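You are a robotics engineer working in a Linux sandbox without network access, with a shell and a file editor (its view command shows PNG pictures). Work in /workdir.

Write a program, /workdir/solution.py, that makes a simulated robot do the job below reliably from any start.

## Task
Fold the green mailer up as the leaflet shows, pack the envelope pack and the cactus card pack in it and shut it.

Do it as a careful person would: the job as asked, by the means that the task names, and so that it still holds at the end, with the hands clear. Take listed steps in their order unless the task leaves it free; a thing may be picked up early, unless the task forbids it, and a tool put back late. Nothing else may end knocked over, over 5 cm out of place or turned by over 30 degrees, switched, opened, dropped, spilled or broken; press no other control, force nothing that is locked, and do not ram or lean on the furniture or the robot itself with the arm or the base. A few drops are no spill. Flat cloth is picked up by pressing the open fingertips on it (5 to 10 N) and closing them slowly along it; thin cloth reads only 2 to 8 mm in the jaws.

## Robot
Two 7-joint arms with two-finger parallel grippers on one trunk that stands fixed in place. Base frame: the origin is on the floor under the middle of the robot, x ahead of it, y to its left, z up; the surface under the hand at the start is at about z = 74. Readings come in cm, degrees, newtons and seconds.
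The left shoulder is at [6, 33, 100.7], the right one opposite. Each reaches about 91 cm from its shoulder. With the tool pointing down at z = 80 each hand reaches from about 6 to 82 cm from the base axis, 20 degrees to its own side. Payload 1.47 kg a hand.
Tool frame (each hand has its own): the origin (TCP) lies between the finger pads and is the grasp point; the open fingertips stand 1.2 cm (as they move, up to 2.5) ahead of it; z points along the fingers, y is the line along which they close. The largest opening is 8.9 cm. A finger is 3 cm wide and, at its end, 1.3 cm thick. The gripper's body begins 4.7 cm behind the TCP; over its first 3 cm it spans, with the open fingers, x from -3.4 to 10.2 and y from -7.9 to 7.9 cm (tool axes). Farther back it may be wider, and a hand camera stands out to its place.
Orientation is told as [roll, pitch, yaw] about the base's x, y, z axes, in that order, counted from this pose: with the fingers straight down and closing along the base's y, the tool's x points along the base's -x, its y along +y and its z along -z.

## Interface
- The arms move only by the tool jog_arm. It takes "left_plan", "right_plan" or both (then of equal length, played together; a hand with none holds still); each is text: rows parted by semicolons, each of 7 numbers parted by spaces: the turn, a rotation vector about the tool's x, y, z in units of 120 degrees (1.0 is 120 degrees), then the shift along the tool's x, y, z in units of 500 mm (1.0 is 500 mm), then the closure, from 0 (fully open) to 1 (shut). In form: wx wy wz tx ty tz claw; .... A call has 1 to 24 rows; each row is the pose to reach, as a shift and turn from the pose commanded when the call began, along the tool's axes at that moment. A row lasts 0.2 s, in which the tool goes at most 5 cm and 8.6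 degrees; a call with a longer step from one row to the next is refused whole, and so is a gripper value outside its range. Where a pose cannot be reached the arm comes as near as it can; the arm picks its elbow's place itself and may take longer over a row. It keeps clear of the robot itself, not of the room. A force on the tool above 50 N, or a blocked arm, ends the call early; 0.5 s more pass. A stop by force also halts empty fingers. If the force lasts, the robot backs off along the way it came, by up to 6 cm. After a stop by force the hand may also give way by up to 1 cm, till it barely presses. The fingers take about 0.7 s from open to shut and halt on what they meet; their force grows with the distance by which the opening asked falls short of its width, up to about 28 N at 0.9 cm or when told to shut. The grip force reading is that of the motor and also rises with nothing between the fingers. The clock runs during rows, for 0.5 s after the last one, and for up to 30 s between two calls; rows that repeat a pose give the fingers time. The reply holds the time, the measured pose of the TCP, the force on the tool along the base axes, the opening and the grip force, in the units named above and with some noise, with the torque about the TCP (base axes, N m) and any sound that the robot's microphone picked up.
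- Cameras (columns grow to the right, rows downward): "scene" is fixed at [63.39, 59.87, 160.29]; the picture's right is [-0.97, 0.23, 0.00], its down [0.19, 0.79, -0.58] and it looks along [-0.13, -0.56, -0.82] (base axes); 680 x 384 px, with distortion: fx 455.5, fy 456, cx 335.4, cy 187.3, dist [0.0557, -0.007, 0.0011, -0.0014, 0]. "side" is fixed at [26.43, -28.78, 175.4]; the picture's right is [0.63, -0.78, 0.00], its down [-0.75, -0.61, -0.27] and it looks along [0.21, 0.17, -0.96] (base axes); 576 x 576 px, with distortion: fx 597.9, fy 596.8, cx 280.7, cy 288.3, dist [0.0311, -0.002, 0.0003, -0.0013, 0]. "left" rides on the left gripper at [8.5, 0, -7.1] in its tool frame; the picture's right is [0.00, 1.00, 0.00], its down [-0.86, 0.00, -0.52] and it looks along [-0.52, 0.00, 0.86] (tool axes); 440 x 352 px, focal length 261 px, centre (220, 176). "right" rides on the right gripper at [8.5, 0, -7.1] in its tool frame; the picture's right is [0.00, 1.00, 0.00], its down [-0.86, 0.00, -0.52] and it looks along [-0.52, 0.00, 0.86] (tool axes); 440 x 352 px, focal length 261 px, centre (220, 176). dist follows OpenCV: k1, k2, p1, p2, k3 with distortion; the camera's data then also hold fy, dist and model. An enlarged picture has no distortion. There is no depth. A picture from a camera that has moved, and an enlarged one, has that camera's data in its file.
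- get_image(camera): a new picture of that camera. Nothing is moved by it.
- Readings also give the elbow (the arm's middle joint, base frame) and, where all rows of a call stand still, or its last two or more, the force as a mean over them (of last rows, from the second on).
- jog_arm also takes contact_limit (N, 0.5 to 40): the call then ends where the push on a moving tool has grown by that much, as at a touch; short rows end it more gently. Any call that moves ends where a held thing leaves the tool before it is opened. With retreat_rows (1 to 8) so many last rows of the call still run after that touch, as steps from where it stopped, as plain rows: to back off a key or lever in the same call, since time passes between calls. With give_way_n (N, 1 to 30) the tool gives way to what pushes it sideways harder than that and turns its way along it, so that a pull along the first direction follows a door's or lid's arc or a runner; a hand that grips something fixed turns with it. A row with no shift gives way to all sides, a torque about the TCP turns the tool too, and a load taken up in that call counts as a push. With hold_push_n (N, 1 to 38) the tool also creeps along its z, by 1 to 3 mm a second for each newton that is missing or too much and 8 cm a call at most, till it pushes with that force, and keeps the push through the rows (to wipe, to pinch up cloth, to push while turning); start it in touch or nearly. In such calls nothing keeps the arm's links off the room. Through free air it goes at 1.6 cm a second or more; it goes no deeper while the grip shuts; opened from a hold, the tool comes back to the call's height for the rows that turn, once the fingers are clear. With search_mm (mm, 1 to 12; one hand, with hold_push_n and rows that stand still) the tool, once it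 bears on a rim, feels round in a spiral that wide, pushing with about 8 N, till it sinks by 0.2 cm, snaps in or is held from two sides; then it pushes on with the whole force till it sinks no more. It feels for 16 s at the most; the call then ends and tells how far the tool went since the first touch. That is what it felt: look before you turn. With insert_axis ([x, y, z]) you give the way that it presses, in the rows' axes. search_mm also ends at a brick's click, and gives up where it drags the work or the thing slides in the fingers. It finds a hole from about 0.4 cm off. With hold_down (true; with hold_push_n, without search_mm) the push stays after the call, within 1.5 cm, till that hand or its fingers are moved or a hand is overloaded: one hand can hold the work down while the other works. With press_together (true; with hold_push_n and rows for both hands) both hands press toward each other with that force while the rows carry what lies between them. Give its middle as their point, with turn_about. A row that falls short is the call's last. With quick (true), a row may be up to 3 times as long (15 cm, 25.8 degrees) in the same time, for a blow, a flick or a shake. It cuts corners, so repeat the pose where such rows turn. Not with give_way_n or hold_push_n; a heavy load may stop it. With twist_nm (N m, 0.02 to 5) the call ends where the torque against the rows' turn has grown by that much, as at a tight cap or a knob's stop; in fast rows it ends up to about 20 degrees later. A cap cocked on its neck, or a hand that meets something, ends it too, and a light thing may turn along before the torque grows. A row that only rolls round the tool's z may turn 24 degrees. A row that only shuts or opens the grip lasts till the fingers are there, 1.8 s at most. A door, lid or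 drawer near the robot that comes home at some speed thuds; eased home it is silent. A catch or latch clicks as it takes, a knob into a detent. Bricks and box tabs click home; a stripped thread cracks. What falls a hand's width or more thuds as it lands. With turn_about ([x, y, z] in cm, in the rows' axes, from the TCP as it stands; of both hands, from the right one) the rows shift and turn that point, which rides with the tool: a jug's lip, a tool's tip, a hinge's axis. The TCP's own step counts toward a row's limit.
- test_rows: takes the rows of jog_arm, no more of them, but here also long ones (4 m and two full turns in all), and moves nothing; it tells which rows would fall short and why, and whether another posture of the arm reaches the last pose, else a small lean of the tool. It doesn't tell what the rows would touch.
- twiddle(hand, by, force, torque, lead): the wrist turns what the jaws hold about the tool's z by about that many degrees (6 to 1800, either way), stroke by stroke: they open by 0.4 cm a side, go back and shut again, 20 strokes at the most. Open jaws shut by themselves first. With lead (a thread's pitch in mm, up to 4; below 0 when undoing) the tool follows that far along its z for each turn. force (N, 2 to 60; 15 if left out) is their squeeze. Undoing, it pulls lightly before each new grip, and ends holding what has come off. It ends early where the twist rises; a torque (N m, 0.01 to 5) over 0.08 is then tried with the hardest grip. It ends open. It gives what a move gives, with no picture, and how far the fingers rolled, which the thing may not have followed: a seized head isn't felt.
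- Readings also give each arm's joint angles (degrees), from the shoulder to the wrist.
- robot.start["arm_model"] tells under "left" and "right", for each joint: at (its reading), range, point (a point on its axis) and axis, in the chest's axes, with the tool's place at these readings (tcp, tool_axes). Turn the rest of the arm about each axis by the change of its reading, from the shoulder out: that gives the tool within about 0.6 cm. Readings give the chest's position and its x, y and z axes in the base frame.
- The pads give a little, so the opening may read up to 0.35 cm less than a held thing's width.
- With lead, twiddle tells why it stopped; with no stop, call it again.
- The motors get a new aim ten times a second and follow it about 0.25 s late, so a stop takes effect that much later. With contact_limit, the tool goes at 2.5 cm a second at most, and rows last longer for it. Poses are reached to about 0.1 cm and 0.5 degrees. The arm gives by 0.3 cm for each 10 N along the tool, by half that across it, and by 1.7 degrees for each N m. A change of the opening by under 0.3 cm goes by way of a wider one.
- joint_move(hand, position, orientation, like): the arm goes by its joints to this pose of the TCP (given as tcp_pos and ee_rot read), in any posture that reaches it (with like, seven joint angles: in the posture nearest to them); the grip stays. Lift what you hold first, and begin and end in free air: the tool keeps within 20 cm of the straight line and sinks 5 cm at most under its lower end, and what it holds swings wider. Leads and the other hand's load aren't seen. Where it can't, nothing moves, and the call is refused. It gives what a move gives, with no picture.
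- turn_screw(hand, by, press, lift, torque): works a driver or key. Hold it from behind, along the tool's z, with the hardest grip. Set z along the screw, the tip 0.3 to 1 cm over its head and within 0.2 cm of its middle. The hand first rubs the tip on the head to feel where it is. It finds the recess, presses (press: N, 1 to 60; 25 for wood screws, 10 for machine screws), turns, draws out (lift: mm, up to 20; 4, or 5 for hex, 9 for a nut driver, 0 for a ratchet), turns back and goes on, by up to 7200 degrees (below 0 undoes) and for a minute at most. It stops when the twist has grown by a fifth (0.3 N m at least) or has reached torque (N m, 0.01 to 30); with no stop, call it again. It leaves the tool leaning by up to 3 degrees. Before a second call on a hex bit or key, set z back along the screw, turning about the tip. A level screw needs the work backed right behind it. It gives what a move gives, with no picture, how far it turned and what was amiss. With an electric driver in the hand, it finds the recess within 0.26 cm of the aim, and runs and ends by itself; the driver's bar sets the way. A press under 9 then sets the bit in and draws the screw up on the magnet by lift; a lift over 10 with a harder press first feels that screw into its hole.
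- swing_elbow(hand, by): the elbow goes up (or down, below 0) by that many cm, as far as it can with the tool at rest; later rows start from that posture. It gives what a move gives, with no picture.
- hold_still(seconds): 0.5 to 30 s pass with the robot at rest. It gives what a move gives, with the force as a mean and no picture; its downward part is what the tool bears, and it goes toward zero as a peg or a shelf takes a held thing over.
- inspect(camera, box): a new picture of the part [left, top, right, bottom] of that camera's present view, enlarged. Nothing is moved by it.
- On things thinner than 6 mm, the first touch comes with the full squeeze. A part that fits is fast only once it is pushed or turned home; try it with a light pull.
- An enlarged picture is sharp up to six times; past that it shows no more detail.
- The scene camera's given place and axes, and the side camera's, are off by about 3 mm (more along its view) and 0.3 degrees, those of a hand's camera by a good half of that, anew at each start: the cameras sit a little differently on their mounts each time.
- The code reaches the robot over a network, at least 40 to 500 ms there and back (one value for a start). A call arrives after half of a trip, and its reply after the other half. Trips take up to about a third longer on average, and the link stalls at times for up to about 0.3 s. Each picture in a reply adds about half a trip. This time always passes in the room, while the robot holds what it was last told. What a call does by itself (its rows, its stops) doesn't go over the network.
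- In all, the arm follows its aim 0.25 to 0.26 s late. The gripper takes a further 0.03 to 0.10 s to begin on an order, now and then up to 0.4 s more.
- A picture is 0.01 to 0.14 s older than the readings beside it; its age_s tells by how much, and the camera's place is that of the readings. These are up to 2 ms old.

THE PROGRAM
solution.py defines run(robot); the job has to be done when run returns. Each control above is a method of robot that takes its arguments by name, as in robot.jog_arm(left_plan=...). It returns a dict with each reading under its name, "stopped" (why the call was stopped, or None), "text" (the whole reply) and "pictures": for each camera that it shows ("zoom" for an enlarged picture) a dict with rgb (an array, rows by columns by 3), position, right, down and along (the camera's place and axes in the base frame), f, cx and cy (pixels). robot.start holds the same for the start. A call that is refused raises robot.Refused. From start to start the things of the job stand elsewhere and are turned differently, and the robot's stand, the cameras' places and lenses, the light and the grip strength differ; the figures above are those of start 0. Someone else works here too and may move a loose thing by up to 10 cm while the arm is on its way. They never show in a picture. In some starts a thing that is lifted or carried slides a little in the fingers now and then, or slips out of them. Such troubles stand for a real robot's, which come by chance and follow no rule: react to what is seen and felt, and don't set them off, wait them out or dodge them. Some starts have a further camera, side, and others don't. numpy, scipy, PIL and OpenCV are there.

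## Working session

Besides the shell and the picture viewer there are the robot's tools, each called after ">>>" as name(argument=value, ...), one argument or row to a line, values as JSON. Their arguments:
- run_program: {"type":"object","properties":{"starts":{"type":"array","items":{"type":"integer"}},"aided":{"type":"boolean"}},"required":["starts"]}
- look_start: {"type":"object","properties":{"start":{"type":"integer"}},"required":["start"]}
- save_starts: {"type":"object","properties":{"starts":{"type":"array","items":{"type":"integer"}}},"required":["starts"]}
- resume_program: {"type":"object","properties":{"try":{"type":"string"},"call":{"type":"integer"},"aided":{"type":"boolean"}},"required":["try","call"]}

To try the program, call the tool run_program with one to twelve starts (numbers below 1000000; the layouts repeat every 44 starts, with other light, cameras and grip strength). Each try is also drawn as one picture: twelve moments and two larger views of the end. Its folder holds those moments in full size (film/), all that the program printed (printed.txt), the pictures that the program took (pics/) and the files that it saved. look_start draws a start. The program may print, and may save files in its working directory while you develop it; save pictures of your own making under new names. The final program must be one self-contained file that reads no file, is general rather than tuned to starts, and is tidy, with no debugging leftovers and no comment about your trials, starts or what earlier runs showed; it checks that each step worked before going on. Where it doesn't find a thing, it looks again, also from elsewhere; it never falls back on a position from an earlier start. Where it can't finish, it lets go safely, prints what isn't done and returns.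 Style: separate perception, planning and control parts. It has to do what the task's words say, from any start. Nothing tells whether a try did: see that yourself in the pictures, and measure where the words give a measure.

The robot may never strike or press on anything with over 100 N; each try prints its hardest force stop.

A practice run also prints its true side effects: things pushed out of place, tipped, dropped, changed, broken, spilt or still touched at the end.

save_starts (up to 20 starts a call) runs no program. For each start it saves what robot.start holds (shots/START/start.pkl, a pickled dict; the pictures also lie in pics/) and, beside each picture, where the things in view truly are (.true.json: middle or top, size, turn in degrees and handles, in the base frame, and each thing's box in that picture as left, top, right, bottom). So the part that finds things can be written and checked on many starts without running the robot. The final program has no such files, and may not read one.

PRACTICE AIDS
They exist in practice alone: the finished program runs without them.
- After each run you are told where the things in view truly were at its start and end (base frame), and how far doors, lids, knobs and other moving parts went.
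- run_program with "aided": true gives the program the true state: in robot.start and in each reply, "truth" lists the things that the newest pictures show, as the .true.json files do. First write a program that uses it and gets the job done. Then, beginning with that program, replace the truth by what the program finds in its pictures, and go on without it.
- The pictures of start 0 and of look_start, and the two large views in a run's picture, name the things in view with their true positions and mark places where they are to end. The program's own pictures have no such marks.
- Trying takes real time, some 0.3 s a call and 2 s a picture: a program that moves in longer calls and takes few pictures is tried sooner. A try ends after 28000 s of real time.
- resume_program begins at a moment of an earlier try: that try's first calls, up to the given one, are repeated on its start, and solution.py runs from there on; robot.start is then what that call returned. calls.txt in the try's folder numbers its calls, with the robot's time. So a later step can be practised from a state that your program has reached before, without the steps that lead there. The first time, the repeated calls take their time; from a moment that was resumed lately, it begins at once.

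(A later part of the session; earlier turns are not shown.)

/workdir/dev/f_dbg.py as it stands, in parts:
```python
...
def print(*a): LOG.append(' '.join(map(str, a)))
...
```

>>> run_program(
  starts=[48,60,56,47,58],
  aided=true,
)

```text
start 48: the program ran to its end; ended at 3603 s after 916 calls; force stops 0; side effects: none; picture: runs/064_start48/film.png
truly, at the start (base frame, cm): green mailer middle [52.6, 8.0, 74.2], turned -119.0 degrees; envelope pack middle [54.9, -24.9, 74.8], turned -127.0 degrees; green mailer inside top [53.0, 7.8, 74.3], turned -119.0 degrees; cactus card pack middle [33.4, -19.6, 74.9], turned 130.0 degrees; mailer leaflet middle [73.4, -16.8, 87.3], turned -91.0 degrees; green mailer front wall middle [44.9, 12.2, 74.1], turned to 0.0 degrees (shut 90.0, open 0.0); green mailer left front ear middle [50.5, 22.2, 74.1], turned to -0.0 degrees (shut 90.0, open 0.0); green mailer right front ear middle [39.5, 2.1, 74.1], turned to -0.0 degrees (shut 90.0, open 0.0); green mailer left outer wall middle [58.4, 18.6, 74.2], turned to -0.0 degrees (shut 90.0, open 0.0); green mailer right lid wing middle [63.2, -9.8, 74.3], turned to 0.5 degrees (shut 90.0, open 0.0); green mailer right outer wall middle [46.8, -2.6, 74.2], turned to -0.0 degrees (shut 90.0, open 0.0); green mailer left wall top middle [60.0, 21.4, 74.2], turned to -0.0 degrees (shut 90.0, open 0.0); green mailer right back ear middle [54.8, -6.2, 74.3], turned to -0.0 degrees (shut 90.0, open 0.0); green mailer back wall middle [60.4, 3.7, 74.3], turned to -0.0 degrees (shut 90.0, open 0.0); green mailer right wall top middle [45.3, -5.5, 74.2], turned to -0.0 degrees (shut 90.0, open 0.0); green mailer right inner wall middle [43.7, -8.3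, 74.2], turned to -0.0 degrees (shut 90.0, open 0.0)
truly, at the end (base frame, cm): green mailer middle [38.2, -0.3, 74.2], turned -99.0 degrees; envelope pack middle [44.3, -26.6, 74.8], turned -90.0 degrees; green mailer inside top [38.6, -0.3, 74.3], turned -99.0 degrees; cactus card pack middle [31.3, -26.6, 74.9], turned 90.0 degrees; green mailer left front ear middle [31.5, 12.5, 74.1], turned to 0.4 degrees (shut 90.0, open 0.0); green mailer left outer wall middle [40.2, 11.7, 74.1], turned to 0.2 degrees (shut 90.0, open 0.0); green mailer left wall top middle [40.8, 14.9, 74.1], turned to -0.0 degrees (shut 90.0, open 0.0); green mailer front wall middle [29.5, 1.2, 74.1], turned to 0.3 degrees (shut 90.0, open 0.0); green mailer left inner wall middle [41.3, 18.0, 74.1], turned to -0.0 degrees (shut 90.0, open 0.0); green mailer left back ear middle [48.7, 9.6, 74.2], turned to -0.1 degrees (shut 90.0, open 0.0); green mailer back wall middle [47.0, -1.7, 74.2], turned to 0.5 degrees (shut 90.0, open 0.0); green mailer right front ear middle [27.8, -10.1, 74.1], turned to -0.8 degrees (shut 90.0, open 0.0); green mailer right outer wall middle [36.2, -12.2, 74.2], turned to 0.1 degrees (shut 90.0, open 0.0); green mailer left lid wing middle [57.5, 7.2, 74.3], turned to -0.1 degrees (shut 90.0, open 0.0); green mailer right wall top middle [35.7, -15.4, 74.2], turned to -0.1 degrees (shut 90.0, open 0.0); green mailer right back ear middle [44.9, -13.0, 74.3], turned to 0.1 degrees (shut 90.0, open 0.0)
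truly, parts that move: green mailer front wall turns from 90 (shut) to 0 (open) degrees: 0 at the start, 0 to 0 on the way, 0 at the end; green mailer left front ear turns from 90 (shut) to 0 (open) degrees: -0 at the start, -0 to -0 on the way, -0 at the end; green mailer right front ear turns from 90 (shut) to 0 (open) degrees: -0 at the start, -0.1 to -0 on the way, -0.1 at the end; green mailer left outer wall turns from 90 (shut) to 0 (open) degrees: -0 at the start, -0 to -0 on the way, -0 at the end; green mailer right lid wing turns from 90 (shut) to 0 (open) degrees: 0.5 at the start, 0.5 to 0.5 on the way, 0.5 at the end; green mailer right outer wall turns from 90 (shut) to 0 (open) degrees: -0 at the start, -0 to -0 on the way, 0 at the end; green mailer left wall top turns from 90 (shut) to 0 (open) degrees: -0 at the start, -0 to -0 on the way, -0 at the end; green mailer right back ear turns from 90 (shut) to 0 (open) degrees: -0 at the start, -0 to -0 on the way, -0 at the end
CRASH g:1712 < _call:1054 < move:922 < both:937 < go:942 < fly:995 < pin:1312 < draw:1321 < lay_out_blank:1290 < g:1779 < attempt:1193 < run:1674 < run:1790 TimeoutError('dev time limit')

start 60: the program ran to its end; ended at 1864 s after 768 calls; force stops 0; side effects: none; picture: runs/064_start60/film.png
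truly, at the start (base frame, cm): green mailer middle [52.5, 29.5, 74.2], turned -122.0 degrees; envelope pack middle [53.9, -5.7, 74.8], turned 61.0 degrees; green mailer inside top [52.8, 29.2, 74.3], turned -122.0 degrees; cactus card pack middle [47.0, -18.1, 74.9], turned -33.0 degrees; green mailer left front ear middle [51.1, 43.7, 74.4], turned to -0.0 degrees (shut 90.0, open 0.0); green mailer front wall middle [45.0, 34.1, 74.2], turned to 0.1 degrees (shut 90.0, open 0.0); green mailer left outer wall middle [58.9, 39.7, 74.4], turned to -1.4 degrees (shut 90.0, open 0.0); green mailer left wall top middle [60.6, 42.5, 74.3], turned to -0.0 degrees (shut 90.0, open 0.0); mailer leaflet middle [77.4, -8.0, 87.3], turned -99.0 degrees; green mailer left inner wall middle [62.3, 45.2, 74.3], turned to -0.0 degrees (shut 90.0, open 0.0); green mailer right front ear middle [39.1, 24.3, 74.1], turned to 0.9 degrees (shut 90.0, open 0.0); green mailer left back ear middle [65.9, 34.6, 74.4], turned to -0.0 degrees (shut 90.0, open 0.0); green mailer back wall middle [60.0, 24.8, 74.2], turned to 0.0 degrees (shut 90.0, open 0.0); green mailer right outer wall middle [46.1, 19.2, 74.1], turned to 0.9 degrees (shut 90.0, open 0.0); green mailer right inner wall middle [42.7, 13.7, 74.1], turned to 0.0 degrees (shut 90.0, open 0.0); green mailer right lid wing middle [62.0, 11.2, 74.2], turned to 0.2 degrees (shut 90.0, open 0.0)
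truly, at the end (base frame, cm): green mailer middle [49.6, 4.5, 74.1], turned -88.0 degrees; envelope pack middle [50.5, 4.6, 75.0], turned -179.0 degrees; green mailer inside top [50.0, 4.6, 74.2], turned -88.0 degrees; cactus card pack middle [50.2, 4.7, 76.7], turned 1.0 degrees; green mailer left wall top middle [49.3, 13.4, 80.1], turned to 88.5 degrees (shut 90.0, open 0.0); green mailer left front ear middle [46.0, 13.3, 77.0], turned to 89.5 degrees (shut 90.0, open 0.0); green mailer left outer wall middle [49.3, 13.6, 77.1], turned to 89.5 degrees (shut 90.0, open 0.0); green mailer left inner wall middle [49.3, 13.1, 77.2], turned to 90.8 degrees (shut 90.0, open 0.0); green mailer left lid wing middle [49.6, 12.3, 77.7], turned to 103.2 degrees (shut 90.0, open 0.0); tea towel middle [55.5, -54.8, 74.1]; green mailer left back ear middle [52.7, 13.5, 77.1], turned to 89.5 degrees (shut 90.0, open 0.0); green mailer lid middle [50.0, 4.6, 79.9], turned to 95.0 degrees (shut 90.0, open 0.0); green mailer right wall top middle [50.0, -4.3, 80.1], turned to 88.1 degrees (shut 90.0, open 0.0); green mailer front wall middle [43.8, 4.3, 77.1], turned to 89.6 degrees (shut 90.0, open 0.0)
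truly, parts that move: green mailer left front ear turns from 90 (shut) to 0 (open) degrees: -0 at the start, -0 to -0 on the way, -0 at the end; green mailer front wall turns from 90 (shut) to 0 (open) degrees: 0.1 at the start, 0.1 to 0.1 on the way, 0.1 at the end; green mailer left outer wall turns from 90 (shut) to 0 (open) degrees: -1.4 at the start, -1.4 to -1.4 on the way, -1.4 at the end; green mailer left wall top turns from 90 (shut) to 0 (open) degrees: -0 at the start, -0 to -0 on the way, -0 at the end; green mailer left inner wall turns from 90 (shut) to 0 (open) degrees: -0 at the start, -0 to -0 on the way, -0 at the end; green mailer right front ear turns from 90 (shut) to 0 (open) degrees: 0.9 at the start, 0.9 to 0.9 on the way, 0.9 at the end; green mailer left back ear turns from 90 (shut) to 0 (open) degrees: -0 at the start, -0 to -0 on the way, -0 at the end; green mailer back wall turns from 90 (shut) to 0 (open) degrees: 0 at the start, 0 to 0 on the way, 0 at the end
The mailer is folded, packed and shut.

start 56: the program ran to its end; ended at 3601 s after 1671 calls; force stops 3, the hardest at 50 N; side effects: none; picture: runs/064_start56/film.png
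truly, at the start (base frame, cm): green mailer middle [56.9, 29.1, 74.2], turned -119.0 degrees; envelope pack middle [63.5, -4.6, 74.8], turned -167.0 degrees; green mailer inside top [57.3, 28.9, 74.3], turned -119.0 degrees; cactus card pack middle [60.5, -16.8, 74.9], turned 134.0 degrees; green mailer left front ear middle [54.8, 43.3, 74.4], turned to -0.0 degrees (shut 90.0, open 0.0); green mailer front wall middle [49.2, 33.3, 74.2], turned to -0.0 degrees (shut 90.0, open 0.0); green mailer left outer wall middle [62.7, 39.7, 74.3], turned to -0.1 degrees (shut 90.0, open 0.0); green mailer left wall top middle [64.3, 42.5, 74.4], turned to -0.0 degrees (shut 90.0, open 0.0); green mailer left inner wall middle [65.8, 45.3, 74.4], turned to -0.0 degrees (shut 90.0, open 0.0); green mailer right front ear middle [43.8, 23.2, 74.1], turned to 0.3 degrees (shut 90.0, open 0.0); green mailer right inner wall middle [48.1, 12.8, 74.1], turned to -0.0 degrees (shut 90.0, open 0.0); green mailer left back ear middle [70.1, 34.9, 74.3], turned to -0.0 degrees (shut 90.0, open 0.0); green mailer back wall middle [64.7, 24.8, 74.2], turned to 0.1 degrees (shut 90.0, open 0.0); green mailer right outer wall middle [51.1, 18.4, 74.1], turned to 0.7 degrees (shut 90.0, open 0.0); green mailer right wall top middle [49.6, 15.6, 74.1], turned to -0.0 degrees (shut 90.0, open 0.0); green mailer right back ear middle [59.1, 14.9, 74.1], turned to 1.0 degrees (shut 90.0, open 0.0)
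truly, at the end (base frame, cm): green mailer middle [55.3, 27.3, 74.2], turned -106.0 degrees; envelope pack middle [63.9, -26.6, 74.8], turned -90.0 degrees; green mailer inside top [55.7, 27.2, 74.3], turned -106.0 degrees; cactus card pack middle [50.9, -26.3, 74.9], turned 90.0 degrees; green mailer right front ear middle [43.8, 18.6, 74.1], turned to 0.7 degrees (shut 90.0, open 0.0); green mailer right lid wing middle [69.5, 12.3, 74.2], turned to 1.1 degrees (shut 90.0, open 0.0); green mailer lid middle [72.2, 22.5, 74.3], turned to 0.7 degrees (shut 90.0, open 0.0); green mailer tuck flap middle [80.3, 20.2, 74.4], turned to 1.3 degrees (shut 90.0, open 0.0); green mailer front wall middle [46.8, 29.7, 74.2], turned to -0.8 degrees (shut 90.0, open 0.0); green mailer right outer wall middle [52.0, 15.6, 74.1], turned to 0.8 degrees (shut 90.0, open 0.0); green mailer right wall top middle [51.1, 12.5, 74.1], turned to 0.2 degrees (shut 90.0, open 0.0); green mailer right inner wall middle [50.2, 9.5, 74.1], turned to -0.1 degrees (shut 90.0, open 0.0); green mailer back wall middle [63.8, 24.9, 74.2], turned to 0.1 degrees (shut 90.0, open 0.0); green mailer right back ear middle [60.5, 13.9, 74.1], turned to 1.1 degrees (shut 90.0, open 0.0); green mailer left lid wing middle [75.2, 32.6, 74.4], turned to -0.1 degrees (shut 90.0, open 0.0); green mailer left front ear middle [50.0, 40.6, 74.4], turned to -0.4 degrees (shut 90.0, open 0.0)
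truly, parts that move: green mailer left front ear turns from 90 (shut) to 0 (open) degrees: -0 at the start, -0 to -0 on the way, -0 at the end; green mailer front wall turns from 90 (shut) to 0 (open) degrees: -0 at the start, -0 to -0 on the way, -0 at the end; green mailer left outer wall turns from 90 (shut) to 0 (open) degrees: -0.1 at the start, -0.1 to -0.1 on the way, -0.1 at the end; green mailer left wall top turns from 90 (shut) to 0 (open) degrees: -0 at the start, -0 to -0 on the way, -0 at the end; green mailer left inner wall turns from 90 (shut) to 0 (open) degrees: -0 at the start, -0 to -0 on the way, -0 at the end; green mailer right front ear turns from 90 (shut) to 0 (open) degrees: 0.3 at the start, 0.3 to 0.6 on the way, 0.6 at the end; green mailer right inner wall turns from 90 (shut) to 0 (open) degrees: -0 at the start, -0 to -0 on the way, -0 at the end; green mailer left back ear turns from 90 (shut) to 0 (open) degrees: -0 at the start, -0 to -0 on the way, -0 at the end
CRASH g:1712 < _call:1054 < move:922 < _rise:1006 < fly:980 < park:1001 < push_off:1359 < lay_out_blank:1292 < g:1779 < attempt:1193 < run:1674 < run:1790 TimeoutError('dev time limit')

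start 47: the program ran to its end; ended at 2201 s after 946 calls; force stops 3, the hardest at 50 N; side effects: none; picture: runs/064_start47/film.png
truly, at the start (base frame, cm): green mailer middle [60.2, 31.1, 74.2], turned -116.0 degrees; envelope pack middle [47.6, -1.7, 74.8], turned 79.0 degrees; green mailer inside top [60.5, 30.9, 74.3], turned -116.0 degrees; cactus card pack middle [57.2, -13.8, 74.9], turned -152.0 degrees; green mailer front wall middle [52.2, 34.9, 74.2], turned to 0.1 degrees (shut 90.0, open 0.0); green mailer right front ear middle [47.4, 24.6, 74.1], turned to 0.7 degrees (shut 90.0, open 0.0); green mailer left front ear middle [57.4, 45.1, 74.3], turned to -0.0 degrees (shut 90.0, open 0.0); green mailer right outer wall middle [54.9, 20.2, 74.1], turned to 0.5 degrees (shut 90.0, open 0.0); green mailer right wall top middle [53.5, 17.3, 74.1], turned to 0.2 degrees (shut 90.0, open 0.0); green mailer left outer wall middle [65.5, 41.9, 74.2], turned to -1.0 degrees (shut 90.0, open 0.0); green mailer right inner wall middle [52.1, 14.4, 74.1], turned to 0.1 degrees (shut 90.0, open 0.0); green mailer left wall top middle [66.9, 44.8, 74.2], turned to -0.2 degrees (shut 90.0, open 0.0); green mailer back wall middle [68.1, 27.2, 74.2], turned to -0.0 degrees (shut 90.0, open 0.0); green mailer right back ear middle [63.0, 17.0, 74.1], turned to 0.6 degrees (shut 90.0, open 0.0); green mailer left inner wall middle [68.3, 47.7, 74.1], turned to -0.0 degrees (shut 90.0, open 0.0); green mailer left back ear middle [73.0, 37.5, 74.3], turned to -0.0 degrees (shut 90.0, open 0.0)
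truly, at the end (base frame, cm): green mailer middle [51.2, 3.1, 74.1], turned -86.0 degrees; envelope pack middle [52.3, 2.9, 75.0], turned 4.0 degrees; green mailer inside top [51.6, 3.1, 74.2], turned -86.0 degrees; cactus card pack middle [52.4, 3.0, 76.7], turned 5.0 degrees; green mailer left wall top middle [50.6, 12.0, 80.1], turned to 89.1 degrees (shut 90.0, open 0.0); green mailer left front ear middle [47.4, 11.7, 76.9], turned to 89.5 degrees (shut 90.0, open 0.0); green mailer left outer wall middle [50.6, 12.2, 77.1], turned to 89.5 degrees (shut 90.0, open 0.0); green mailer left inner wall middle [50.7, 11.7, 77.2], turned to 90.2 degrees (shut 90.0, open 0.0); green mailer left lid wing middle [50.9, 10.8, 77.7], turned to 103.2 degrees (shut 90.0, open 0.0); green mailer left back ear middle [54.0, 12.2, 77.0], turned to 89.5 degrees (shut 90.0, open 0.0); tea towel middle [60.5, -54.8, 74.1]; green mailer right wall top middle [51.8, -5.8, 80.1], turned to 88.5 degrees (shut 90.0, open 0.0)
truly, parts that move: green mailer front wall turns from 90 (shut) to 0 (open) degrees: 0.1 at the start, 0.1 to 0.1 on the way, 0.1 at the end; green mailer right front ear turns from 90 (shut) to 0 (open) degrees: 0.7 at the start, 0.7 to 0.7 on the way, 0.7 at the end; green mailer left front ear turns from 90 (shut) to 0 (open) degrees: -0 at the start, -0 to -0 on the way, -0 at the end; green mailer right outer wall turns from 90 (shut) to 0 (open) degrees: 0.5 at the start, 0.5 to 0.5 on the way, 0.5 at the end; green mailer right wall top turns from 90 (shut) to 0 (open) degrees: 0.2 at the start, 0.2 to 0.2 on the way, 0.2 at the end; green mailer left outer wall turns from 90 (shut) to 0 (open) degrees: -1 at the start, -1 to -1 on the way, -1 at the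 end; green mailer right inner wall turns from 90 (shut) to 0 (open) degrees: 0.1 at the start, 0.1 to 0.1 on the way, 0.1 at the end; green mailer left wall top turns from 90 (shut) to 0 (open) degrees: -0.2 at the start, -0.2 to -0.2 on the way, -0.2 at the end
The mailer is folded, packed and shut.

start 58: the program ran to its end; ended at 2104 s after 786 calls; force stops 0; side effects: none; picture: runs/064_start58/film.png
truly, at the start (base frame, cm): green mailer middle [49.9, 33.8, 74.2], turned -6.0 degrees; envelope pack middle [57.4, 2.8, 74.8], turned -12.0 degrees; green mailer inside top [49.9, 34.2, 74.3], turned -6.0 degrees; cactus card pack middle [41.2, -7.0, 74.9], turned -114.0 degrees; green mailer back wall middle [50.8, 42.6, 74.2], turned to -0.3 degrees (shut 90.0, open 0.0); green mailer lid middle [51.8, 51.3, 74.1], turned to -0.1 degrees (shut 90.0, open 0.0); green mailer right back ear middle [62.2, 41.2, 74.2], turned to -0.0 degrees (shut 90.0, open 0.0); green mailer left back ear middle [39.5, 43.7, 74.1], turned to -0.0 degrees (shut 90.0, open 0.0); green mailer right lid wing middle [62.3, 50.3, 74.2], turned to -0.0 degrees (shut 90.0, open 0.0); green mailer left lid wing middle [41.4, 52.6, 74.1], turned to 0.2 degrees (shut 90.0, open 0.0); green mailer right outer wall middle [61.9, 32.5, 74.3], turned to 0.9 degrees (shut 90.0, open 0.0); green mailer left outer wall middle [37.8, 35.1, 74.1], turned to 0.2 degrees (shut 90.0, open 0.0); green mailer tuck flap middle [52.7, 59.7, 74.1], turned to -0.0 degrees (shut 90.0, open 0.0); green mailer right wall top middle [65.1, 32.2, 74.3], turned to -0.0 degrees (shut 90.0, open 0.0); green mailer left wall top middle [34.6, 35.5, 74.1], turned to 0.0 degrees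 (shut 90.0, open 0.0); green mailer front wall middle [48.9, 25.1, 74.1], turned to 0.0 degrees (shut 90.0, open 0.0)
truly, at the end (base frame, cm): green mailer middle [43.9, 3.1, 74.1], turned -85.0 degrees; envelope pack middle [44.9, 3.3, 75.0], turned 5.0 degrees; green mailer inside top [44.3, 3.2, 74.2], turned -85.0 degrees; cactus card pack middle [43.8, 8.8, 75.9], turned 5.0 degrees; green mailer left lid wing middle [44.5, 13.7, 83.8], turned to -1.2 degrees (shut 90.0, open 0.0); tea towel middle [50.5, -44.8, 74.1]; green mailer left wall top middle [43.0, 12.0, 80.1], turned to 96.9 degrees (shut 90.0, open 0.0); green mailer left front ear middle [39.8, 11.6, 77.0], turned to 89.5 degrees (shut 90.0, open 0.0); green mailer left outer wall middle [43.0, 12.2, 77.1], turned to 89.6 degrees (shut 90.0, open 0.0); green mailer right lid wing middle [46.6, -7.2, 84.0], turned to -6.9 degrees (shut 90.0, open 0.0); green mailer left inner wall middle [43.1, 11.7, 77.1], turned to 83.2 degrees (shut 90.0, open 0.0); green mailer left back ear middle [46.4, 12.3, 77.1], turned to 89.5 degrees (shut 90.0, open 0.0); green mailer tuck flap middle [38.5, 2.6, 86.9], turned to 47.7 degrees (shut 90.0, open 0.0); green mailer right wall top middle [44.7, -5.7, 80.1], turned to 90.3 degrees (shut 90.0, open 0.0); green mailer lid middle [45.6, 3.3, 83.7], turned to 54.2 degrees (shut 90.0, open 0.0); green mailer right front ear middle [41.4, -6.0, 77.0], turned to 89.5 degrees (shut 90.0, open 0.0)
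truly, parts that move: green mailer back wall turns from 90 (shut) to 0 (open) degrees: -0.3 at the start, -0.3 to -0.1 on the way, -0.1 at the end; green mailer lid turns from 90 (shut) to 0 (open) degrees: -0.1 at the start, -0.2 to -0.1 on the way, -0.2 at the end; green mailer right back ear turns from 90 (shut) to 0 (open) degrees: -0 at the start, -0 to -0 on the way, -0 at the end; green mailer left back ear turns from 90 (shut) to 0 (open) degrees: -0 at the start, -0 to 0.2 on the way, 0.2 at the end; green mailer right lid wing turns from 90 (shut) to 0 (open) degrees: -0 at the start, -0 to -0 on the way, -0 at the end; green mailer left lid wing turns from 90 (shut) to 0 (open) degrees: 0.2 at the start, 0.2 to 0.3 on the way, 0.3 at the end; green mailer right outer wall turns from 90 (shut) to 0 (open) degrees: 0.9 at the start, 0.9 to 1.5 on the way, 1.5 at the end; green mailer left outer wall turns from 90 (shut) to 0 (open) degrees: 0.2 at the start, 0.2 to 0.2 on the way, 0.2 at the end
Not done from shutting the lid on: the lid is half shut and can't be taken up again
```

```bash
cd /workdir; awk '/#### 9/{f=1} f' runs/064_start58/log.txt | cut -c1-230 | head -120
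```

```text
#### 9 packing call 603 t=1691
  * pack ep err(-0.22,0.18|1.7) 
609 1704s pick:1247 R(29.0,-1.6,5.7)w8.9 
610 1707s pick:1248 R(29.7,-1.9,1.7)w8.9 
611 1709s pick:1248 R(29.8,-1.9,0.6)w5.7 
612 1710s carry:1258 R(29.9,-2.0,3.3)w5.7 EP(48.8,-24.8,77.5|-88) 
613 1712s carry:1258 R(29.9,-1.8,3.3)w5.7 EP(49.1,-24.8,77.6|-60) 
614 1715s carry:1258 R(16.7,-2.4,3.7)w5.7 EP(48.7,-11.5,77.7|0) 
615 1717s carry:1258 R(16.8,-2.5,8.5)w5.7 EP(48.7,-11.5,82.6|0) 
616 1719s carry:1258 R(-0.3,0.4,8.3)w5.7 EP(51.4,5.6,82.5|0) 
  * confirm call 617  err(0.27,0.19|0.1)
618 1725s set_down:1266 R(-0.2,0.4,1.7)w5.7 EP(51.6,5.5,75.8|0) 
619 1727s set_down:1267 R(-0.2,0.7,0.9)w5.7 EP(51.7,5.5,75.0|0) 
620 1728s set_down:1270 R(-0.2,0.6,1.3)w7.4 
621 1730s set_down:1270 R(-0.1,-1.4,10.2)w7.4 
  * pack ep err(0.02,-0.16|0.0) 
  * pack ccp err(-0.10,-0.05|0.0) 
627 1740s pick:1247 R(28.5,-14.7,5.5)w8.9 
628 1742s pick:1248 R(29.6,-14.9,1.7)w8.9 
629 1744s pick:1248 R(29.8,-15.0,0.9)w5.4F(0,-1,2) 
630 1746s carry:1258 R(29.7,-14.9,3.5)w5.4 CCP(35.9,-24.4,77.5|-90) 
631 1748s carry:1258 R(29.7,-14.7,3.4)w5.4 CCP(36.0,-24.3,77.6|-60) 
632 1750s carry:1258 R(16.8,-2.4,3.4)w5.4 CCP(48.3,-11.6,77.5|0) 
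633 1752s carry:1258 R(16.9,-2.4,8.3)w5.4 CCP(48.3,-11.5,82.5|0) 
634 1754s carry:1258 R(-0.1,0.8,8.4)w5.4 CCP(51.3,5.3,82.5|0) 
  * confirm call 635  err(0.27,0.19|0.1)
636 1760s set_down:1266 R(-0.3,0.5,3.4)w5.4 CCP(51.2,5.5,77.6|0) 
637 1762s set_down:1267 R(-0.2,0.4,2.6)w5.4 CCP(51.1,5.5,76.7|0) 
638 1764s set_down:1270 R(-0.2,0.3,3.0)w7.1 
639 1765s set_down:1270 R(0.1,-1.6,11.8)w7.1 
  * pack ccp err(0.02,-0.21|0.0) 
  * fit call 647 v2 s2 err(0.17,0.23|0.3) q0.025 back 86/86 lid -8/-8 
#### 10 shutting the lid call 647 t=1776
  * confirm call 652  err(0.17,0.23|0.3)
653 1794s crease_tu:1619 L(-7.4,8.0,13.5)w4.0 
654 1796s crease_tu:1620 L(-7.2,7.8,13.6)w0.2 
658 1807s crease_tu:1622 R(-2.0,4.4,17.0)w0.0F(1,1,2) tf=118 
659 1809s crease_tu:1623 R(0.9,5.1,25.6)w0.0 tf=61 
  * fit call 662 v1 s2 err(0.33,0.28|0.2) q0.013 tuck -0/61 
!!!! crease_tuck:1628 < shut_lid:1602 Failed("the tuck flap isn't creased")
663 1817s hands_off:1208 L(-7.2,7.8,13.6)w2.2 
664 1819s hands_off:1209 L(-14.2,8.3,16.6)w2.2 
  * fit call 675 v2 s2 err(0.34,0.10|0.3) q0.052 back 87/86 lid -48/-7 tuck 76/61 lw 34/0 rw 23/0 
#### 10 shutting the lid call 675 t=1838
  * confirm call 680 MOVED err(0.34,0.10|0.3)
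!!!! approach:1218 < crease_tuck:1618 < shut_lid:1602 Failed('the mailer has moved')
681 1858s hands_off:1208 L(-16.7,15.3,13.6)w5.9F(0,-2,6) ML(77.1,10.1,87.3|-91) 
682 1860s hands_off:1209 L(-18.8,15.9,14.3)w5.9q-24,89,66,22,3,110,129 left hand out of reach, approached as far as the arm can: row 2 (row 2: the arm is stretched; short by 0.8 cm 
683 1862s hands_off:1212 L(-18.6,15.8,25.9)w5.9q-24,81,70,20,6,114,139 left hand out of reach, approached as far as the arm can: row 3 (row 3: the arm is stretched; short by 1.1 cm 
  * fit call 691 v2 s2 err(0.18,-0.03|0.4) q0.077 back 92/86 lid -60/-7 tuck 73/61 lw 44/0 rw 21/0 
#### 10 shutting the lid call 691 t=1873
  REFUSED joint_move it found no way there; nothing moved
  * confirm call 697 MOVED err(0.18,-0.03|0.4)
!!!! approach:1218 < crease_tuck:1618 < shut_lid:1602 Failed('the mailer has moved')
698 1893s hands_off:1208 L(-16.3,15.5,12.8)w6.0 
699 1894s hands_off:1209 L(-16.4,15.6,12.8)w6.0q-25,91,70,26,-0,108,136 left hand out of reach, approached as far as the arm can: row 1 (row 1: the arm is stretched; short by 1.5 cm 
700 1896s hands_off:1212 L(-16.5,15.6,27.0)w6.0q-25,81,73,24,6,112,147 left hand out of reach, approached as far as the arm can: row 4 (row 4: the arm is stretched; short by 4.4 cm 
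  * fit call 708 v2 s2 err(0.34,0.08|0.2) q0.077 back 91/86 lid -56/-7 tuck 71/61 lw 45/0 rw 25/0 
#### 10 shutting the lid call 708 t=1908
  REFUSED joint_move it found no way there; nothing moved
  * confirm call 714  err(0.34,0.08|0.2)
715 1929s crease_tu:1619 L(-7.3,12.2,10.4)w4.0 
716 1932s crease_tu:1620 L(-7.2,12.3,10.4)w0.0 
  REFUSED joint_move it found no way there; nothing moved
721 1943s crease_tu:1622 R(-2.1,12.2,15.5)w0.0 
722 1946s crease_tu:1623 R(0.5,15.2,22.4)w0.0 
  * fit call 726 v1 s2 err(0.28,0.09|0.2) q0.071 tuck 66/61 
729 1961s fold_wing:1635 R(11.6,14.8,6.5)w4.4 ML(78.0,11.1,87.3|-92) 
730 1965s fold_wing:1636 R(5.6,12.0,10.2)w0.0 
731 1966s fold_wing:1637 L(-7.2,12.3,10.4)w3.0 
732 1970s fold_wing:1638 L(-12.0,14.8,6.3)w4.4F(-2,-2,3) 
733 1973s fold_wing:1639 L(-5.8,12.1,10.2)w0.0 
734 1979s lower_lid:1650 L(-5.7,8.6,11.8)w0.0 R(5.7,8.4,11.7)w0.0 GM(43.9,5.3,74.1|-89) EP(44.9,5.5,75.0|0) CCP(44.3,5.5,76.7|0) llw=5 lid=38 rlw=5 
735 1981s lower_lid:1650 L(-5.8,7.8,11.1)w0.0 R(5.7,7.8,11.3)w0.0 lid=49 
736 1983s lower_lid:1652 R(5.5,8.4,11.6)w2.0 llw=8 rlw=1 
737 1985s lower_lid:1652 R(15.8,6.0,13.7)w2.0 
739 1992s lower_lid:1653 R(-1.5,0.3,24.2)w2.0 lid=45 
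741 1998s lower_lid:1655 L(-5.6,6.4,10.1)w0.0F(-12,-4,40) R(-1.7,1.3,8.3)w0.0F(-3,2,6) GM(43.6,5.4,74.8|-88/4) EP(44.6,5.6,75.6|2/4) CCP(43.9,5.8,77.3|2/4) lwt=99 liw=81 llw=-9 lid=88 tf=51 rlw=-20 
742 2002s lower_lid:1657 L(-7.4,6.2,8.9)w0.0F(3,1,9) R(-1.8,4.7,11.1)w0.0F(1,3,7) GM(44.4,3.0,77.8|-85/24) EP(45.4,3.5,78.6|5/24) CCP(44.3,8.9,77.1|5/42) lid=84 rlw=-16 
743 2004s lower_lid:1659 L(-7.5,6.5,9.7)w1.9F(1,1,8) R(-2.1,4.6,10.9)w0.0F(0,1,6) 
744 2006s lower_lid:1659 L(-18.0,4.8,10.3)w2.0 GM(44.0,3.1,74.1|-85) EP(45.0,3.3,75.0|5) CCP(43.9,8.8,75.9|5/18) llw=0 lid=52 tf=48 rlw=-7 
745 2008s press_lid:1664 R(-2.0,3.7,7.6)w0.0F(-0,3,3) llw=-6 lid=81 
746 2010s press_lid:1665 R(-2.0,3.7,7.4)w0.0F(1,2,3) llw=-8 lid=84 
753 2036s press_lid:1666 R(-2.2,3.8,7.2)w0.0F(1,-1,5) llw=-11 lid=87 
754 2038s press_lid:1667 R(-1.9,4.0,16.9)w0.0 llw=-1 lid=54 
  * fit call 762 v2 s2 err(0.52,0.15|0.0) q0.065 lid 20/54 tuck 66/48 
!!!! shut_lid:1612 Failed("the lid isn't shut")
  * fit call 772 v2 s2 err(0.20,0.16|0.6) q0.000 back 89/87 lid 51/54 tuck 48/48 lw -3/-1 rw -5/-7 
#### 10 shutting the lid call 772 t=2070
!!!! shut_lid:1608 Failed("the lid is half shut and can't be taken up again")
  * fit call 782 v2 s2 err(0.19,0.13|0.5) q0.000 back 90/87 lid 51/54 tuck 49/48 lw -3/-1 rw -5/-7 
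#### 10 shutting the lid call 782 t=2092
!!!! shut_lid:1608 Failed("the lid is half shut and can't be taken up again")
Not done from shutting the lid on: the lid is half shut and can't be taken up again
```

```bash
cd /workdir; python3 dev/cyc.py runs/064_start48/log.txt 70 | cut -c1-200 | head -70
```

```text
   4       F 0 stand 73.4,-16.9|-91 E 64.2,4.3 box|-119 rel -28 E@box -2.4,12.0 lid 0.0-12.0,rw 12.0-17.9
  71       F 0 stand 73.4,-17.3|-91 E 64.2,3.9 box|-119 rel -28 E@box -2.0,12.2 lid 0.0-11.6,rw 11.6-17.5
 108 draw  F 0 stand 62.7,-12.4|-89 E 52.8,8.4 box|-115 rel -26 E@box -3.0,12.9 lid 0.0-12.5,rw 12.5-18.3
 121 asid  F 0 stand 62.2,-14.7|-87 E 51.6,5.8 box|-114 rel -27 E@box -2.4,12.0 lid 0.0-11.9,rw 11.9-17.8
 607 off   F29 stand 64.6,-14.0|-86 E 53.6,6.3 box|-111 rel -25 E@box -3.0,14.0 lid 0.0-12.4,rw 12.4-17.3
1074 off   F29 stand 67.1,-13.2|-85 E 55.8,6.9 box|-109 rel -24 E@box -3.9,15.9 lid 0.0-13.3,rw 13.3-15.4
1102 asid  F 0 stand 67.6,-16.3|-85 E 56.3,3.8 box|-108 rel -23 E@box -4.2,16.3 lid 0.0-13.6,rw 13.6-15.3
1550 off   F29 stand 70.0,-16.1|-85 E 58.7,4.0 box|-107 rel -22 E@box -5.0,18.5 lid 0.0-13.0,tuck 13.0-13.8
1928 off   F29 stand 72.5,-16.2|-87 E 61.9,4.3 box|-106 rel -19 E@box -6.0,20.8 lid 0.0-7.8,tuck 7.8-14.7
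2068 off   F28 stand 73.7,-15.9|-88 E 63.4,4.8 box|-105 rel -17 E@box -6.7,21.7 lid 0.0-5.5,tuck 5.5-15.2
2292 off   F29 stand 74.4,-16.0|-90 E 64.9,5.0 box|-104 rel -14 E@box -7.4,23.8 tuck 0.0-15.5
2929 off   F30 stand 74.8,-15.1|-90 E 65.2,5.9 box|-102 rel -12 E@box -8.0,24.9 tuck 0.1-15.5
3564 off   F30 stand 74.9,-14.4|-90 E 65.4,6.6 box|-100 rel -10 E@box -8.0,26.0 tuck 0.2-14.8
3592 asid  F 0 stand 74.9,-17.2|-89 E 65.0,3.6 box|-99 rel -10 E@box -8.1,25.8 tuck 0.3-15.1
    e:922 < both:937 < go:942 < fly:995 < pin:1312 < draw:1321 < lay_out_blank:1290 TimeoutError('dev time limit')
```

```bash
cd /workdir; python3 dev/cyc.py runs/064_start56/log.txt 100 | cut -c1-150 | head -90; ls runs/064_start58/pics | tail -40 | tr '\n' ' '
```

```text
   4       F 0 stand 86.7,-1.9|-87 E 76.1,18.6 box|-119 rel -32 E@box -0.1,21.9 lid 0.0-2.8,tuck 2.8-9.3
  65       F 0 stand 87.1,-2.1|-87 E 76.5,18.4 box|-119 rel -32 E@box -0.1,22.3 lid 0.0-2.0,tuck 2.0-9.2
  98 draw  F 0 stand 83.3,-0.7|-86 E 72.3,19.6 box|-118 rel -32 E@box -0.3,22.2 lid 0.0-2.3,tuck 2.3-9.5
 364 off   F29 stand 85.6,0.2|-87 E 75.0,20.7 box|-114 rel -27 E@box -0.9,24.5 tuck 0.0-8.6
 481 off   F25 stand 86.8,0.0|-91 E 77.6,21.2 box|-112 rel -21 E@box -1.3,26.3 tuck 0.0-6.7
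 549 off   F21 stand 87.3,1.4|-89 E 77.4,22.2 box|-110 rel -21 E@box -1.9,26.7 tuck 0.0-5.8
 576 asid  F 0 stand 87.6,-2.1|-88 E 77.3,18.6 box|-110 rel -22 E@box -1.7,26.7 tuck 0.0-5.6
 660 off   F25 stand 89.5,-0.7|-85 E 78.2,19.4 box|-108 rel -23 E@box -2.2,27.4 tuck 0.0-3.4
 715 off   F16 stand 89.2,-0.4|-85 E 77.9,19.7 box|-108 rel -23 E@box -2.1,27.3 tuck 0.0-3.6
 770 off   F19 stand 89.1,0.4|-84 E 77.4,20.3 box|-108 rel -24 E@box -2.6,26.7 tuck 0.0-5.0
 797 asid  F 0 stand 89.6,-1.7|-83 E 77.6,18.0 box|-107 rel -24 E@box -2.1,26.6 tuck 0.0-5.2
 856 off   F22 stand 90.0,-0.9|-82 E 77.6,18.6 box|-105 rel -23 E@box -2.0,27.0 tuck 0.0-4.4
 919 off   F18 stand 90.4,-0.1|-82 E 78.0,19.4 box|-104 rel -22 E@box -2.3,26.8 tuck 0.0-5.3
 975 off   F17 stand 89.7,0.5|-81 E 77.0,19.7 box|-103 rel -22 E@box -2.3,26.6 tuck 0.0-5.6
1030 off   F19 stand 89.6,0.6|-81 E 76.9,19.8 box|-103 rel -22 E@box -2.4,26.5 tuck 0.0-5.9
1098 off   F19 stand 89.1,1.4|-80 E 76.0,20.4 box|-101 rel -21 E@box -2.2,26.5 tuck 0.0-6.2
1122 asid  F 0 stand 89.8,-1.4|-80 E 76.7,17.6 box|-100 rel -20 E@box -2.0,26.8 tuck 0.0-5.7
1197 off   F23 stand 90.0,-1.6|-81 E 77.3,17.6 box|-100 rel -19 E@box -2.2,27.4 tuck 0.0-4.1
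1269 off   F22 stand 90.2,-0.7|-80 E 77.1,18.3 box|-99 rel -19 E@box -2.3,27.1 tuck 0.0-5.0
1326 off   F 0 stand 90.5,-0.7|-81 E 77.8,18.5 box|-100 rel -19 E@box -2.7,27.2 tuck 0.0-4.7
1352 off   F 0 stand 90.6,-1.0|-81 E 77.9,18.2 box|-101 rel -20 E@box -2.5,26.8 tuck 0.0-5.7
1391 off   F 0 stand 91.0,-1.1|-81 E 78.3,18.1 box|-101 rel -20 E@box -2.5,27.2 tuck 0.0-4.5
1442 off   F19 stand 90.4,-0.7|-81 E 77.7,18.5 box|-101 rel -20 E@box -2.5,26.7 tuck 0.0-6.0
1501 off   F15 stand 90.6,0.4|-79 E 77.2,19.2 box|-99 rel -20 E@box -2.1,26.8 tuck 0.0-5.6
1540 off   F 0 stand 90.9,0.1|-79 E 77.5,18.9 box|-100 rel -21 E@box -2.2,26.6 tuck 0.0-5.9
1581 off   F 0 stand 91.0,-0.1|-80 E 77.9,18.9 box|-100 rel -20 E@box -2.0,26.5 tuck 0.0-6.5
1638 off   F 9 stand 91.0,0.5|-78 E 77.3,19.1 box|-100 rel -22 E@box -2.0,26.4 tuck 0.0-6.4
1693 off   F16 stand 90.3,0.9|-78 E 76.6,19.5 box|-99 rel -21 E@box -2.0,26.3 tuck 0.0-6.8
1734 off   F 0 stand 90.5,0.9|-78 E 76.8,19.5 box|-100 rel -22 E@box -2.2,26.0 tuck 0.0-7.3
1762 asid  F 0 stand 90.9,-1.2|-78 E 77.2,17.4 box|-99 rel -21 E@box -2.1,26.0 tuck 0.0-7.7
1796 off   F 0 stand 91.0,-1.2|-78 E 77.3,17.4 box|-99 rel -21 E@box -2.2,26.1 tuck 0.0-7.5
1847 off   F 0 stand 91.2,-1.3|-78 E 77.5,17.3 box|-99 rel -21 E@box -1.8,25.8 tuck 0.0-8.1
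1880 off   F 0 stand 91.3,-1.2|-78 E 77.6,17.4 box|-99 rel -21 E@box -1.9,25.9 tuck 0.0-7.9
1940 off   F18 stand 90.9,-1.0|-79 E 77.5,17.8 box|-99 rel -20 E@box -2.3,26.0 tuck 0.0-8.1
1982 off   F 0 stand 91.1,-1.0|-79 E 77.7,17.8 box|-99 rel -20 E@box -2.3,26.2 tuck 0.0-7.5
2040 off   F19 stand 91.5,-0.5|-79 E 78.1,18.3 box|-98 rel -19 E@box -2.1,26.6 tuck 0.0-6.7
2082 off   F 0 stand 91.4,-0.4|-80 E 78.3,18.6 box|-98 rel -18 E@box -2.3,26.3 tuck 0.0-8.0
2137 off   F11 stand 91.2,-0.1|-79 E 77.8,18.7 box|-98 rel -19 E@box -2.3,26.3 tuck 0.0-7.7
2175 off   F 0 stand 91.5,-0.1|-79 E 78.1,18.7 box|-98 rel -19 E@box -2.3,26.6 tuck 0.0-6.7
2229 off   F11 stand 91.1,0.4|-78 E 77.4,19.0 box|-97 rel -19 E@box -1.7,26.1 tuck 0.0-8.1
2268 off   F 0 stand 91.2,0.3|-79 E 77.8,19.1 box|-97 rel -18 E@box -1.9,26.5 tuck 0.0-7.3
2326 off   F12 stand 90.5,0.4|-79 E 77.1,19.2 box|-97 rel -18 E@box -1.9,26.3 tuck 0.0-8.0
2367 off   F 0 stand 90.6,0.5|-79 E 77.2,19.3 box|-98 rel -19 E@box -2.2,25.9 tuck 0.0-8.7
2408 off   F 0 stand 90.6,0.4|-79 E 77.2,19.2 box|-98 rel -19 E@box -2.1,25.9 tuck 0.0-8.6
2448 off   F 0 stand 90.9,0.3|-79 E 77.5,19.1 box|-98 rel -19 E@box -2.1,26.2 tuck 0.0-7.9
2489 off   F 0 stand 91.2,0.2|-80 E 78.1,19.2 box|-98 rel -18 E@box -2.0,26.3 tuck 0.0-7.8
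2546 off   F11 stand 91.2,0.8|-78 E 77.5,19.4 box|-98 rel -20 E@box -2.0,26.2 tuck 0.0-7.6
2602 off   F14 stand 90.3,1.4|-78 E 76.6,20.0 box|-97 rel -19 E@box -1.9,26.0 tuck 0.0-8.2
2625 asid  F 0 stand 91.2,-1.2|-77 E 77.2,17.1 box|-97 rel -20 E@box -2.1,26.0 tuck 0.0-8.0
2656 off   F 0 stand 91.4,-1.5|-78 E 77.7,17.1 box|-97 rel -19 E@box -1.8,26.1 tuck 0.0-8.2
2696 off   F 0 stand 91.5,-1.5|-78 E 77.8,17.1 box|-97 rel -19 E@box -1.9,26.2 tuck 0.0-8.0
2738 off   F 0 stand 91.6,-1.6|-79 E 78.2,17.2 box|-98 rel -19 E@box -1.9,25.9 tuck 0.0-8.5
2806 off   F16 stand 91.5,-0.9|-79 E 78.1,17.9 box|-98 rel -19 E@box -2.1,25.8 tuck 0.0-8.8
2856 off   F15 stand 91.5,-0.4|-79 E 78.1,18.4 box|-100 rel -21 E@box -1.9,25.5 tuck 0.0-8.9
2918 off   F12 stand 91.3,0.1|-79 E 77.9,18.9 box|-103 rel -24 E@box -1.7,25.1 tuck 0.0-8.8
2971 off   F12 stand 90.7,0.3|-79 E 77.3,19.1 box|-105 rel -26 E@box -1.5,24.8 tuck 0.0-8.8
3031 off   F18 stand 90.3,0.8|-79 E 76.9,19.6 box|-107 rel -28 E@box -1.1,24.6 tuck 0.0-8.6
3077 off   F17 stand 89.4,1.1|-80 E 76.3,20.1 box|-108 rel -28 E@box -1.3,24.6 tuck 0.0-8.7
3104 asid  F 0 stand 90.1,-1.4|-79 E 76.7,17.4 box|-109 rel -30 E@box -1.1,24.3 tuck 0.0-8.7
3167 off   F19 stand 88.8,-2.3|-87 E 78.2,18.2 box|-109 rel -22 E@box -1.7,25.5 tuck 0.0-8.4
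3238 off   F21 stand 91.1,-0.2|-84 E 79.4,19.7 box|-109 rel -25 E@box -1.3,25.4 tuck 0.0-8.0
3305 off   F 4 stand 90.7,-0.0|-82 E 78.3,19.5 box|-113 rel -31 E@box -0.2,24.2 tuck 0.0-8.2
3357 off   F11 stand 90.1,0.3|-81 E 77.4,19.5 box|-117 rel -36 E@box 0.4,23.5 tuck 0.0-8.1
3405 off   F15 stand 89.9,1.1|-81 E 77.2,20.3 box|-117 rel -36 E@box 0.4,23.4 tuck 0.0-8.3
3432 asid  F 0 stand 90.5,-1.5|-80 E 77.4,17.5 box|-114 rel -34 E@box 0.8,23.3 lid 0.0-0.1,tuck 0.1-8.1
3488 off   F17 stand 90.4,-1.0|-82 E 78.0,18.5 box|-110 rel -28 E@box 0.6,23.9 tuck 0.0-7.9
3552 off   F19 stand 89.9,-0.5|-83 E 77.9,19.2 box|-111 rel -28 E@box 1.0,23.4 tuck 0.0-7.6
    ove:922 < _rise:1006 < fly:980 < park:1001 < push_off:1359 < lay_out_blank:1292 TimeoutError('dev time limit')
711_left.json 711_left.png 712_right.json 712_right.png 717_left.json 717_left.png 728_right.json 728_right.png 740_left.json 740_left.png 741_right.json 741_right.png 746_left.json 746_left.png 756_left.json 756_left.png 757_right.json 757_right.png 764_left.json 764_left.png 774_left.json 774_left.png 775_right.json 775_right.png 781_left.json 781_left.png 793_right.json 793_right.png 829_left.json 829_left.png 830_right.json 830_right.png 839_left.json 839_left.png 840_right.json 840_right.png 849_left.json 849_left.png 850_right.json 850_right.png 
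```

```bash
cd /workdir; awk '/#### 2/{f=1} f' runs/064_start56/log.txt | grep -v "fit call\|stand err" | awk '{t=$2+0} (t>575 && t<800) || /pinch t=(5[7-9]|6|7)[0-9]+ /' | cut -c1-170 | head -110
```

```text
  * pinch t=76 way 169 depth 7.0 middle 4.5 hold [11.1  0.9] dist 24
197 576s push_asid:1369 L(-5.6,25.6,5.4)w0.0 
  * pinch t=582 way -180 depth 2.5 middle 3.3 hold [11.5 -1.1] dist 31
206 595s push_off:1334 R(0.8,26.0,2.2)w0.0 
207 597s push_off:1335 R(0.7,26.8,2.0)w0.0 
210 603s pin:1313 L(11.7,-1.0,0.2)w0.0 
214 611s push_off:1343 L(11.7,-0.8,0.1)w0.0F(-8,-0,34) 
215 613s push_off:1347 L(11.7,-0.7,0.1)w0.0F(-8,-0,35) R(0.1,27.4,1.8)w0.0F(7,-7,2) 
216 615s push_off:1347 L(11.7,-0.7,0.1)w0.0F(-7,3,34) R(0.1,27.8,2.1)w0.0F(9,-17,6) ML(87.9,-1.2,87.3|-88) 
217 617s push_off:1347 L(11.7,-1.1,0.1)w0.0F(-8,8,33) R(0.4,27.7,2.0)w0.0F(12,-23,7) 
218 622s push_off:1347 L(11.6,-1.0,0.1)w0.0F(-7,9,34) R(0.0,27.8,2.1)w0.0F(9,-22,7) ML(88.6,-0.8,87.3|-87) 
219 628s push_off:1347 L(11.6,-0.9,0.1)w0.0F(-8,10,35) R(-0.1,28.0,2.0)w0.0F(11,-24,7) GM(52.3,25.9,74.2|-108) 
220 633s push_off:1347 L(11.6,-0.9,0.1)w0.0F(-8,11,34) R(-0.2,28.0,2.0)w0.0F(11,-25,7) ML(89.1,-0.7,87.3|-87) 
221 638s push_off:1347 L(11.8,-0.8,0.3)w0.0F(-8,11,34) R(-0.1,28.3,2.1)w0.0F(10,-25,7) 
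222 644s push_off:1347 L(11.7,-0.9,0.1)w0.0F(-8,13,33) R(-0.2,28.3,2.1)w0.0F(9,-25,7) ML(89.6,-0.6,87.3|-87) 
223 649s push_off:1347 L(11.7,-0.9,0.1)w0.0F(-8,13,34) R(-0.3,28.4,2.0)w0.0F(11,-26,8) 
224 654s push_off:1347 L(11.8,-0.9,0.1)w0.0F(-8,13,35) R(-0.2,28.7,2.2)w0.0F(5,-20,7) ML(90.1,-0.6,87.3|-86) 
225 655s push_off:1347 L(11.8,-0.9,0.1)w0.0F(-9,12,35)q17,17,6,135,-5,25,103 R(-0.2,28.7,2.2)w0.0F(3,-18,5)q30,91,18,25,16,13,-40 right hand out of reach, approached as f
226 657s push_off:1347 L(11.8,-0.9,0.1)w0.0F(-8,12,35)q17,17,6,135,-5,25,103 R(-0.1,28.7,2.1)w0.0F(3,-18,5)q30,94,17,20,15,15,-39 right hand out of reach, approached as f
227 659s push_off:1356 L(11.7,-1.0,0.1)w0.0F(-7,11,36) R(1.6,25.9,2.0)w0.0 
228 660s unpin:1316 L(11.7,-1.3,0.3)w0.0 GM(51.4,25.8,74.2|-108/1) ML(89.4,-0.5,87.3|-85) 
  * pinch t=677 way 179 depth 1.6 middle 2.1 hold [11.1 -1.1] dist 31
242 690s push_off:1334 R(-0.4,26.2,1.9)w0.0 
243 691s push_off:1335 R(-1.4,26.9,2.0)w0.0 
246 697s pin:1313 L(11.5,-0.9,0.2)w0.0 
248 701s pin:1313 L(11.6,-1.0,0.2)w0.0F(-0,-7,19) GM(51.9,26.1,74.2|-109/1) 
251 706s push_off:1343 L(11.6,-0.9,0.2)w0.0F(-8,1,34) 
252 709s push_off:1347 L(11.6,-1.1,0.2)w0.0F(-8,1,36) R(-1.0,27.6,1.9)w0.0F(5,-6,1) 
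253 710s push_off:1347 L(11.6,-1.1,0.2)w0.0F(-7,2,36)q23,16,-0,135,-1,27,99 R(-1.2,27.7,2.0)w0.0F(9,-15,6)q30,92,20,25,15,14,-42 right hand out of reach, approached as fa
254 712s push_off:1347 L(11.6,-1.1,0.2)w0.0F(-7,3,34)q23,16,-0,135,-1,27,99 R(-1.2,27.8,2.0)w0.0F(6,-15,4)q30,92,23,25,11,14,-41 right hand out of reach, approached as fa
255 714s push_off:1356 L(11.5,-1.0,0.1)w0.0F(-7,2,36) R(0.4,24.5,2.1)w0.0 
256 715s unpin:1316 L(11.5,-1.5,1.0)w0.0 GM(51.2,26.1,74.2|-108/1) 
  * pinch t=731 way 179 depth 2.0 middle 2.4 hold [11.1 -1.1] dist 31
270 745s push_off:1334 R(-0.5,26.1,2.0)w0.0 
271 746s push_off:1335 R(-0.8,26.9,1.9)w0.0 
274 753s pin:1313 L(11.3,-0.9,0.2)w0.0 
278 761s push_off:1343 L(11.3,-0.9,0.2)w0.0F(-7,1,34) 
279 763s push_off:1347 L(11.3,-0.8,0.2)w0.0F(-7,2,33) R(-1.3,27.3,1.9)w0.0F(7,-10,2) ML(89.1,0.1,87.3|-84) 
280 766s push_off:1347 L(11.3,-1.0,0.1)w0.0F(-7,3,34) R(-1.1,27.3,2.0)w0.0F(6,-20,6) 
281 767s push_off:1347 L(11.3,-1.0,0.1)w0.0F(-8,4,34)q23,16,0,135,-1,26,100 R(-1.1,27.3,2.0)w0.0F(5,-18,5)q29,92,25,26,8,14,-40 right hand out of reach, approached as far
282 769s push_off:1356 L(11.3,-1.0,0.1)w0.0F(-8,3,35) R(0.4,24.6,2.1)w0.0 
283 770s unpin:1316 L(11.3,-0.7,0.2)w0.0q23,16,0,135,-1,27,99 stopped in row 3 (left hand): the force on the tool passed its limit at 50 N (the readings are from after th
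  * pinch t=785 way -180 depth 2.2 middle 2.6 hold [11.1 -1.1] dist 31
295 795s push_asid:1368 L(-4.8,29.3,3.2)w0.0 GM(51.5,23.8,74.2|-107) ML(89.5,-1.5,87.3|-83) 
296 797s push_asid:1369 L(-5.8,25.3,5.4)w0.0 
```

```bash
cd /workdir; python3 - <<'EOF'
from PIL import Image
import glob
fs=sorted(glob.glob('runs/064_start58/pics/*.png'))
print([f.split('/')[-1] for f in fs][-30:])
n=['696_left','697_right','711_left','712_right']
EOF
grep -n "get_image" runs/064_start58/calls.txt | awk -F: '$1>640 && $1<700' | cut -c1-100
```

```text
['606_left.png', '639_left.png', '666_left.png', '667_right.png', '673_right.png', '682_right.png', '687_right.png', '691_right.png', '700_right.png', '705_right.png', '711_left.png', '712_right.png', '717_left.png', '728_right.png', '740_left.png', '741_right.png', '746_left.png', '756_left.png', '757_right.png', '764_left.png', '774_left.png', '775_right.png', '781_left.png', '793_right.png', '829_left.png', '830_right.png', '839_left.png', '840_right.png', '849_left.png', '850_right.png']
646:646 1776.8 s get_image
647:647 1777.6 s get_image
652:652 1789.8 s get_image
662:662 1813.6 s get_image
674:674 1838.6 s get_image
675:675 1839.3 s get_image
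680:680 1854.8 s get_image
690:690 1873.4 s get_image
691:691 1874.1 s get_image
696:696 1890.2 s get_image
```

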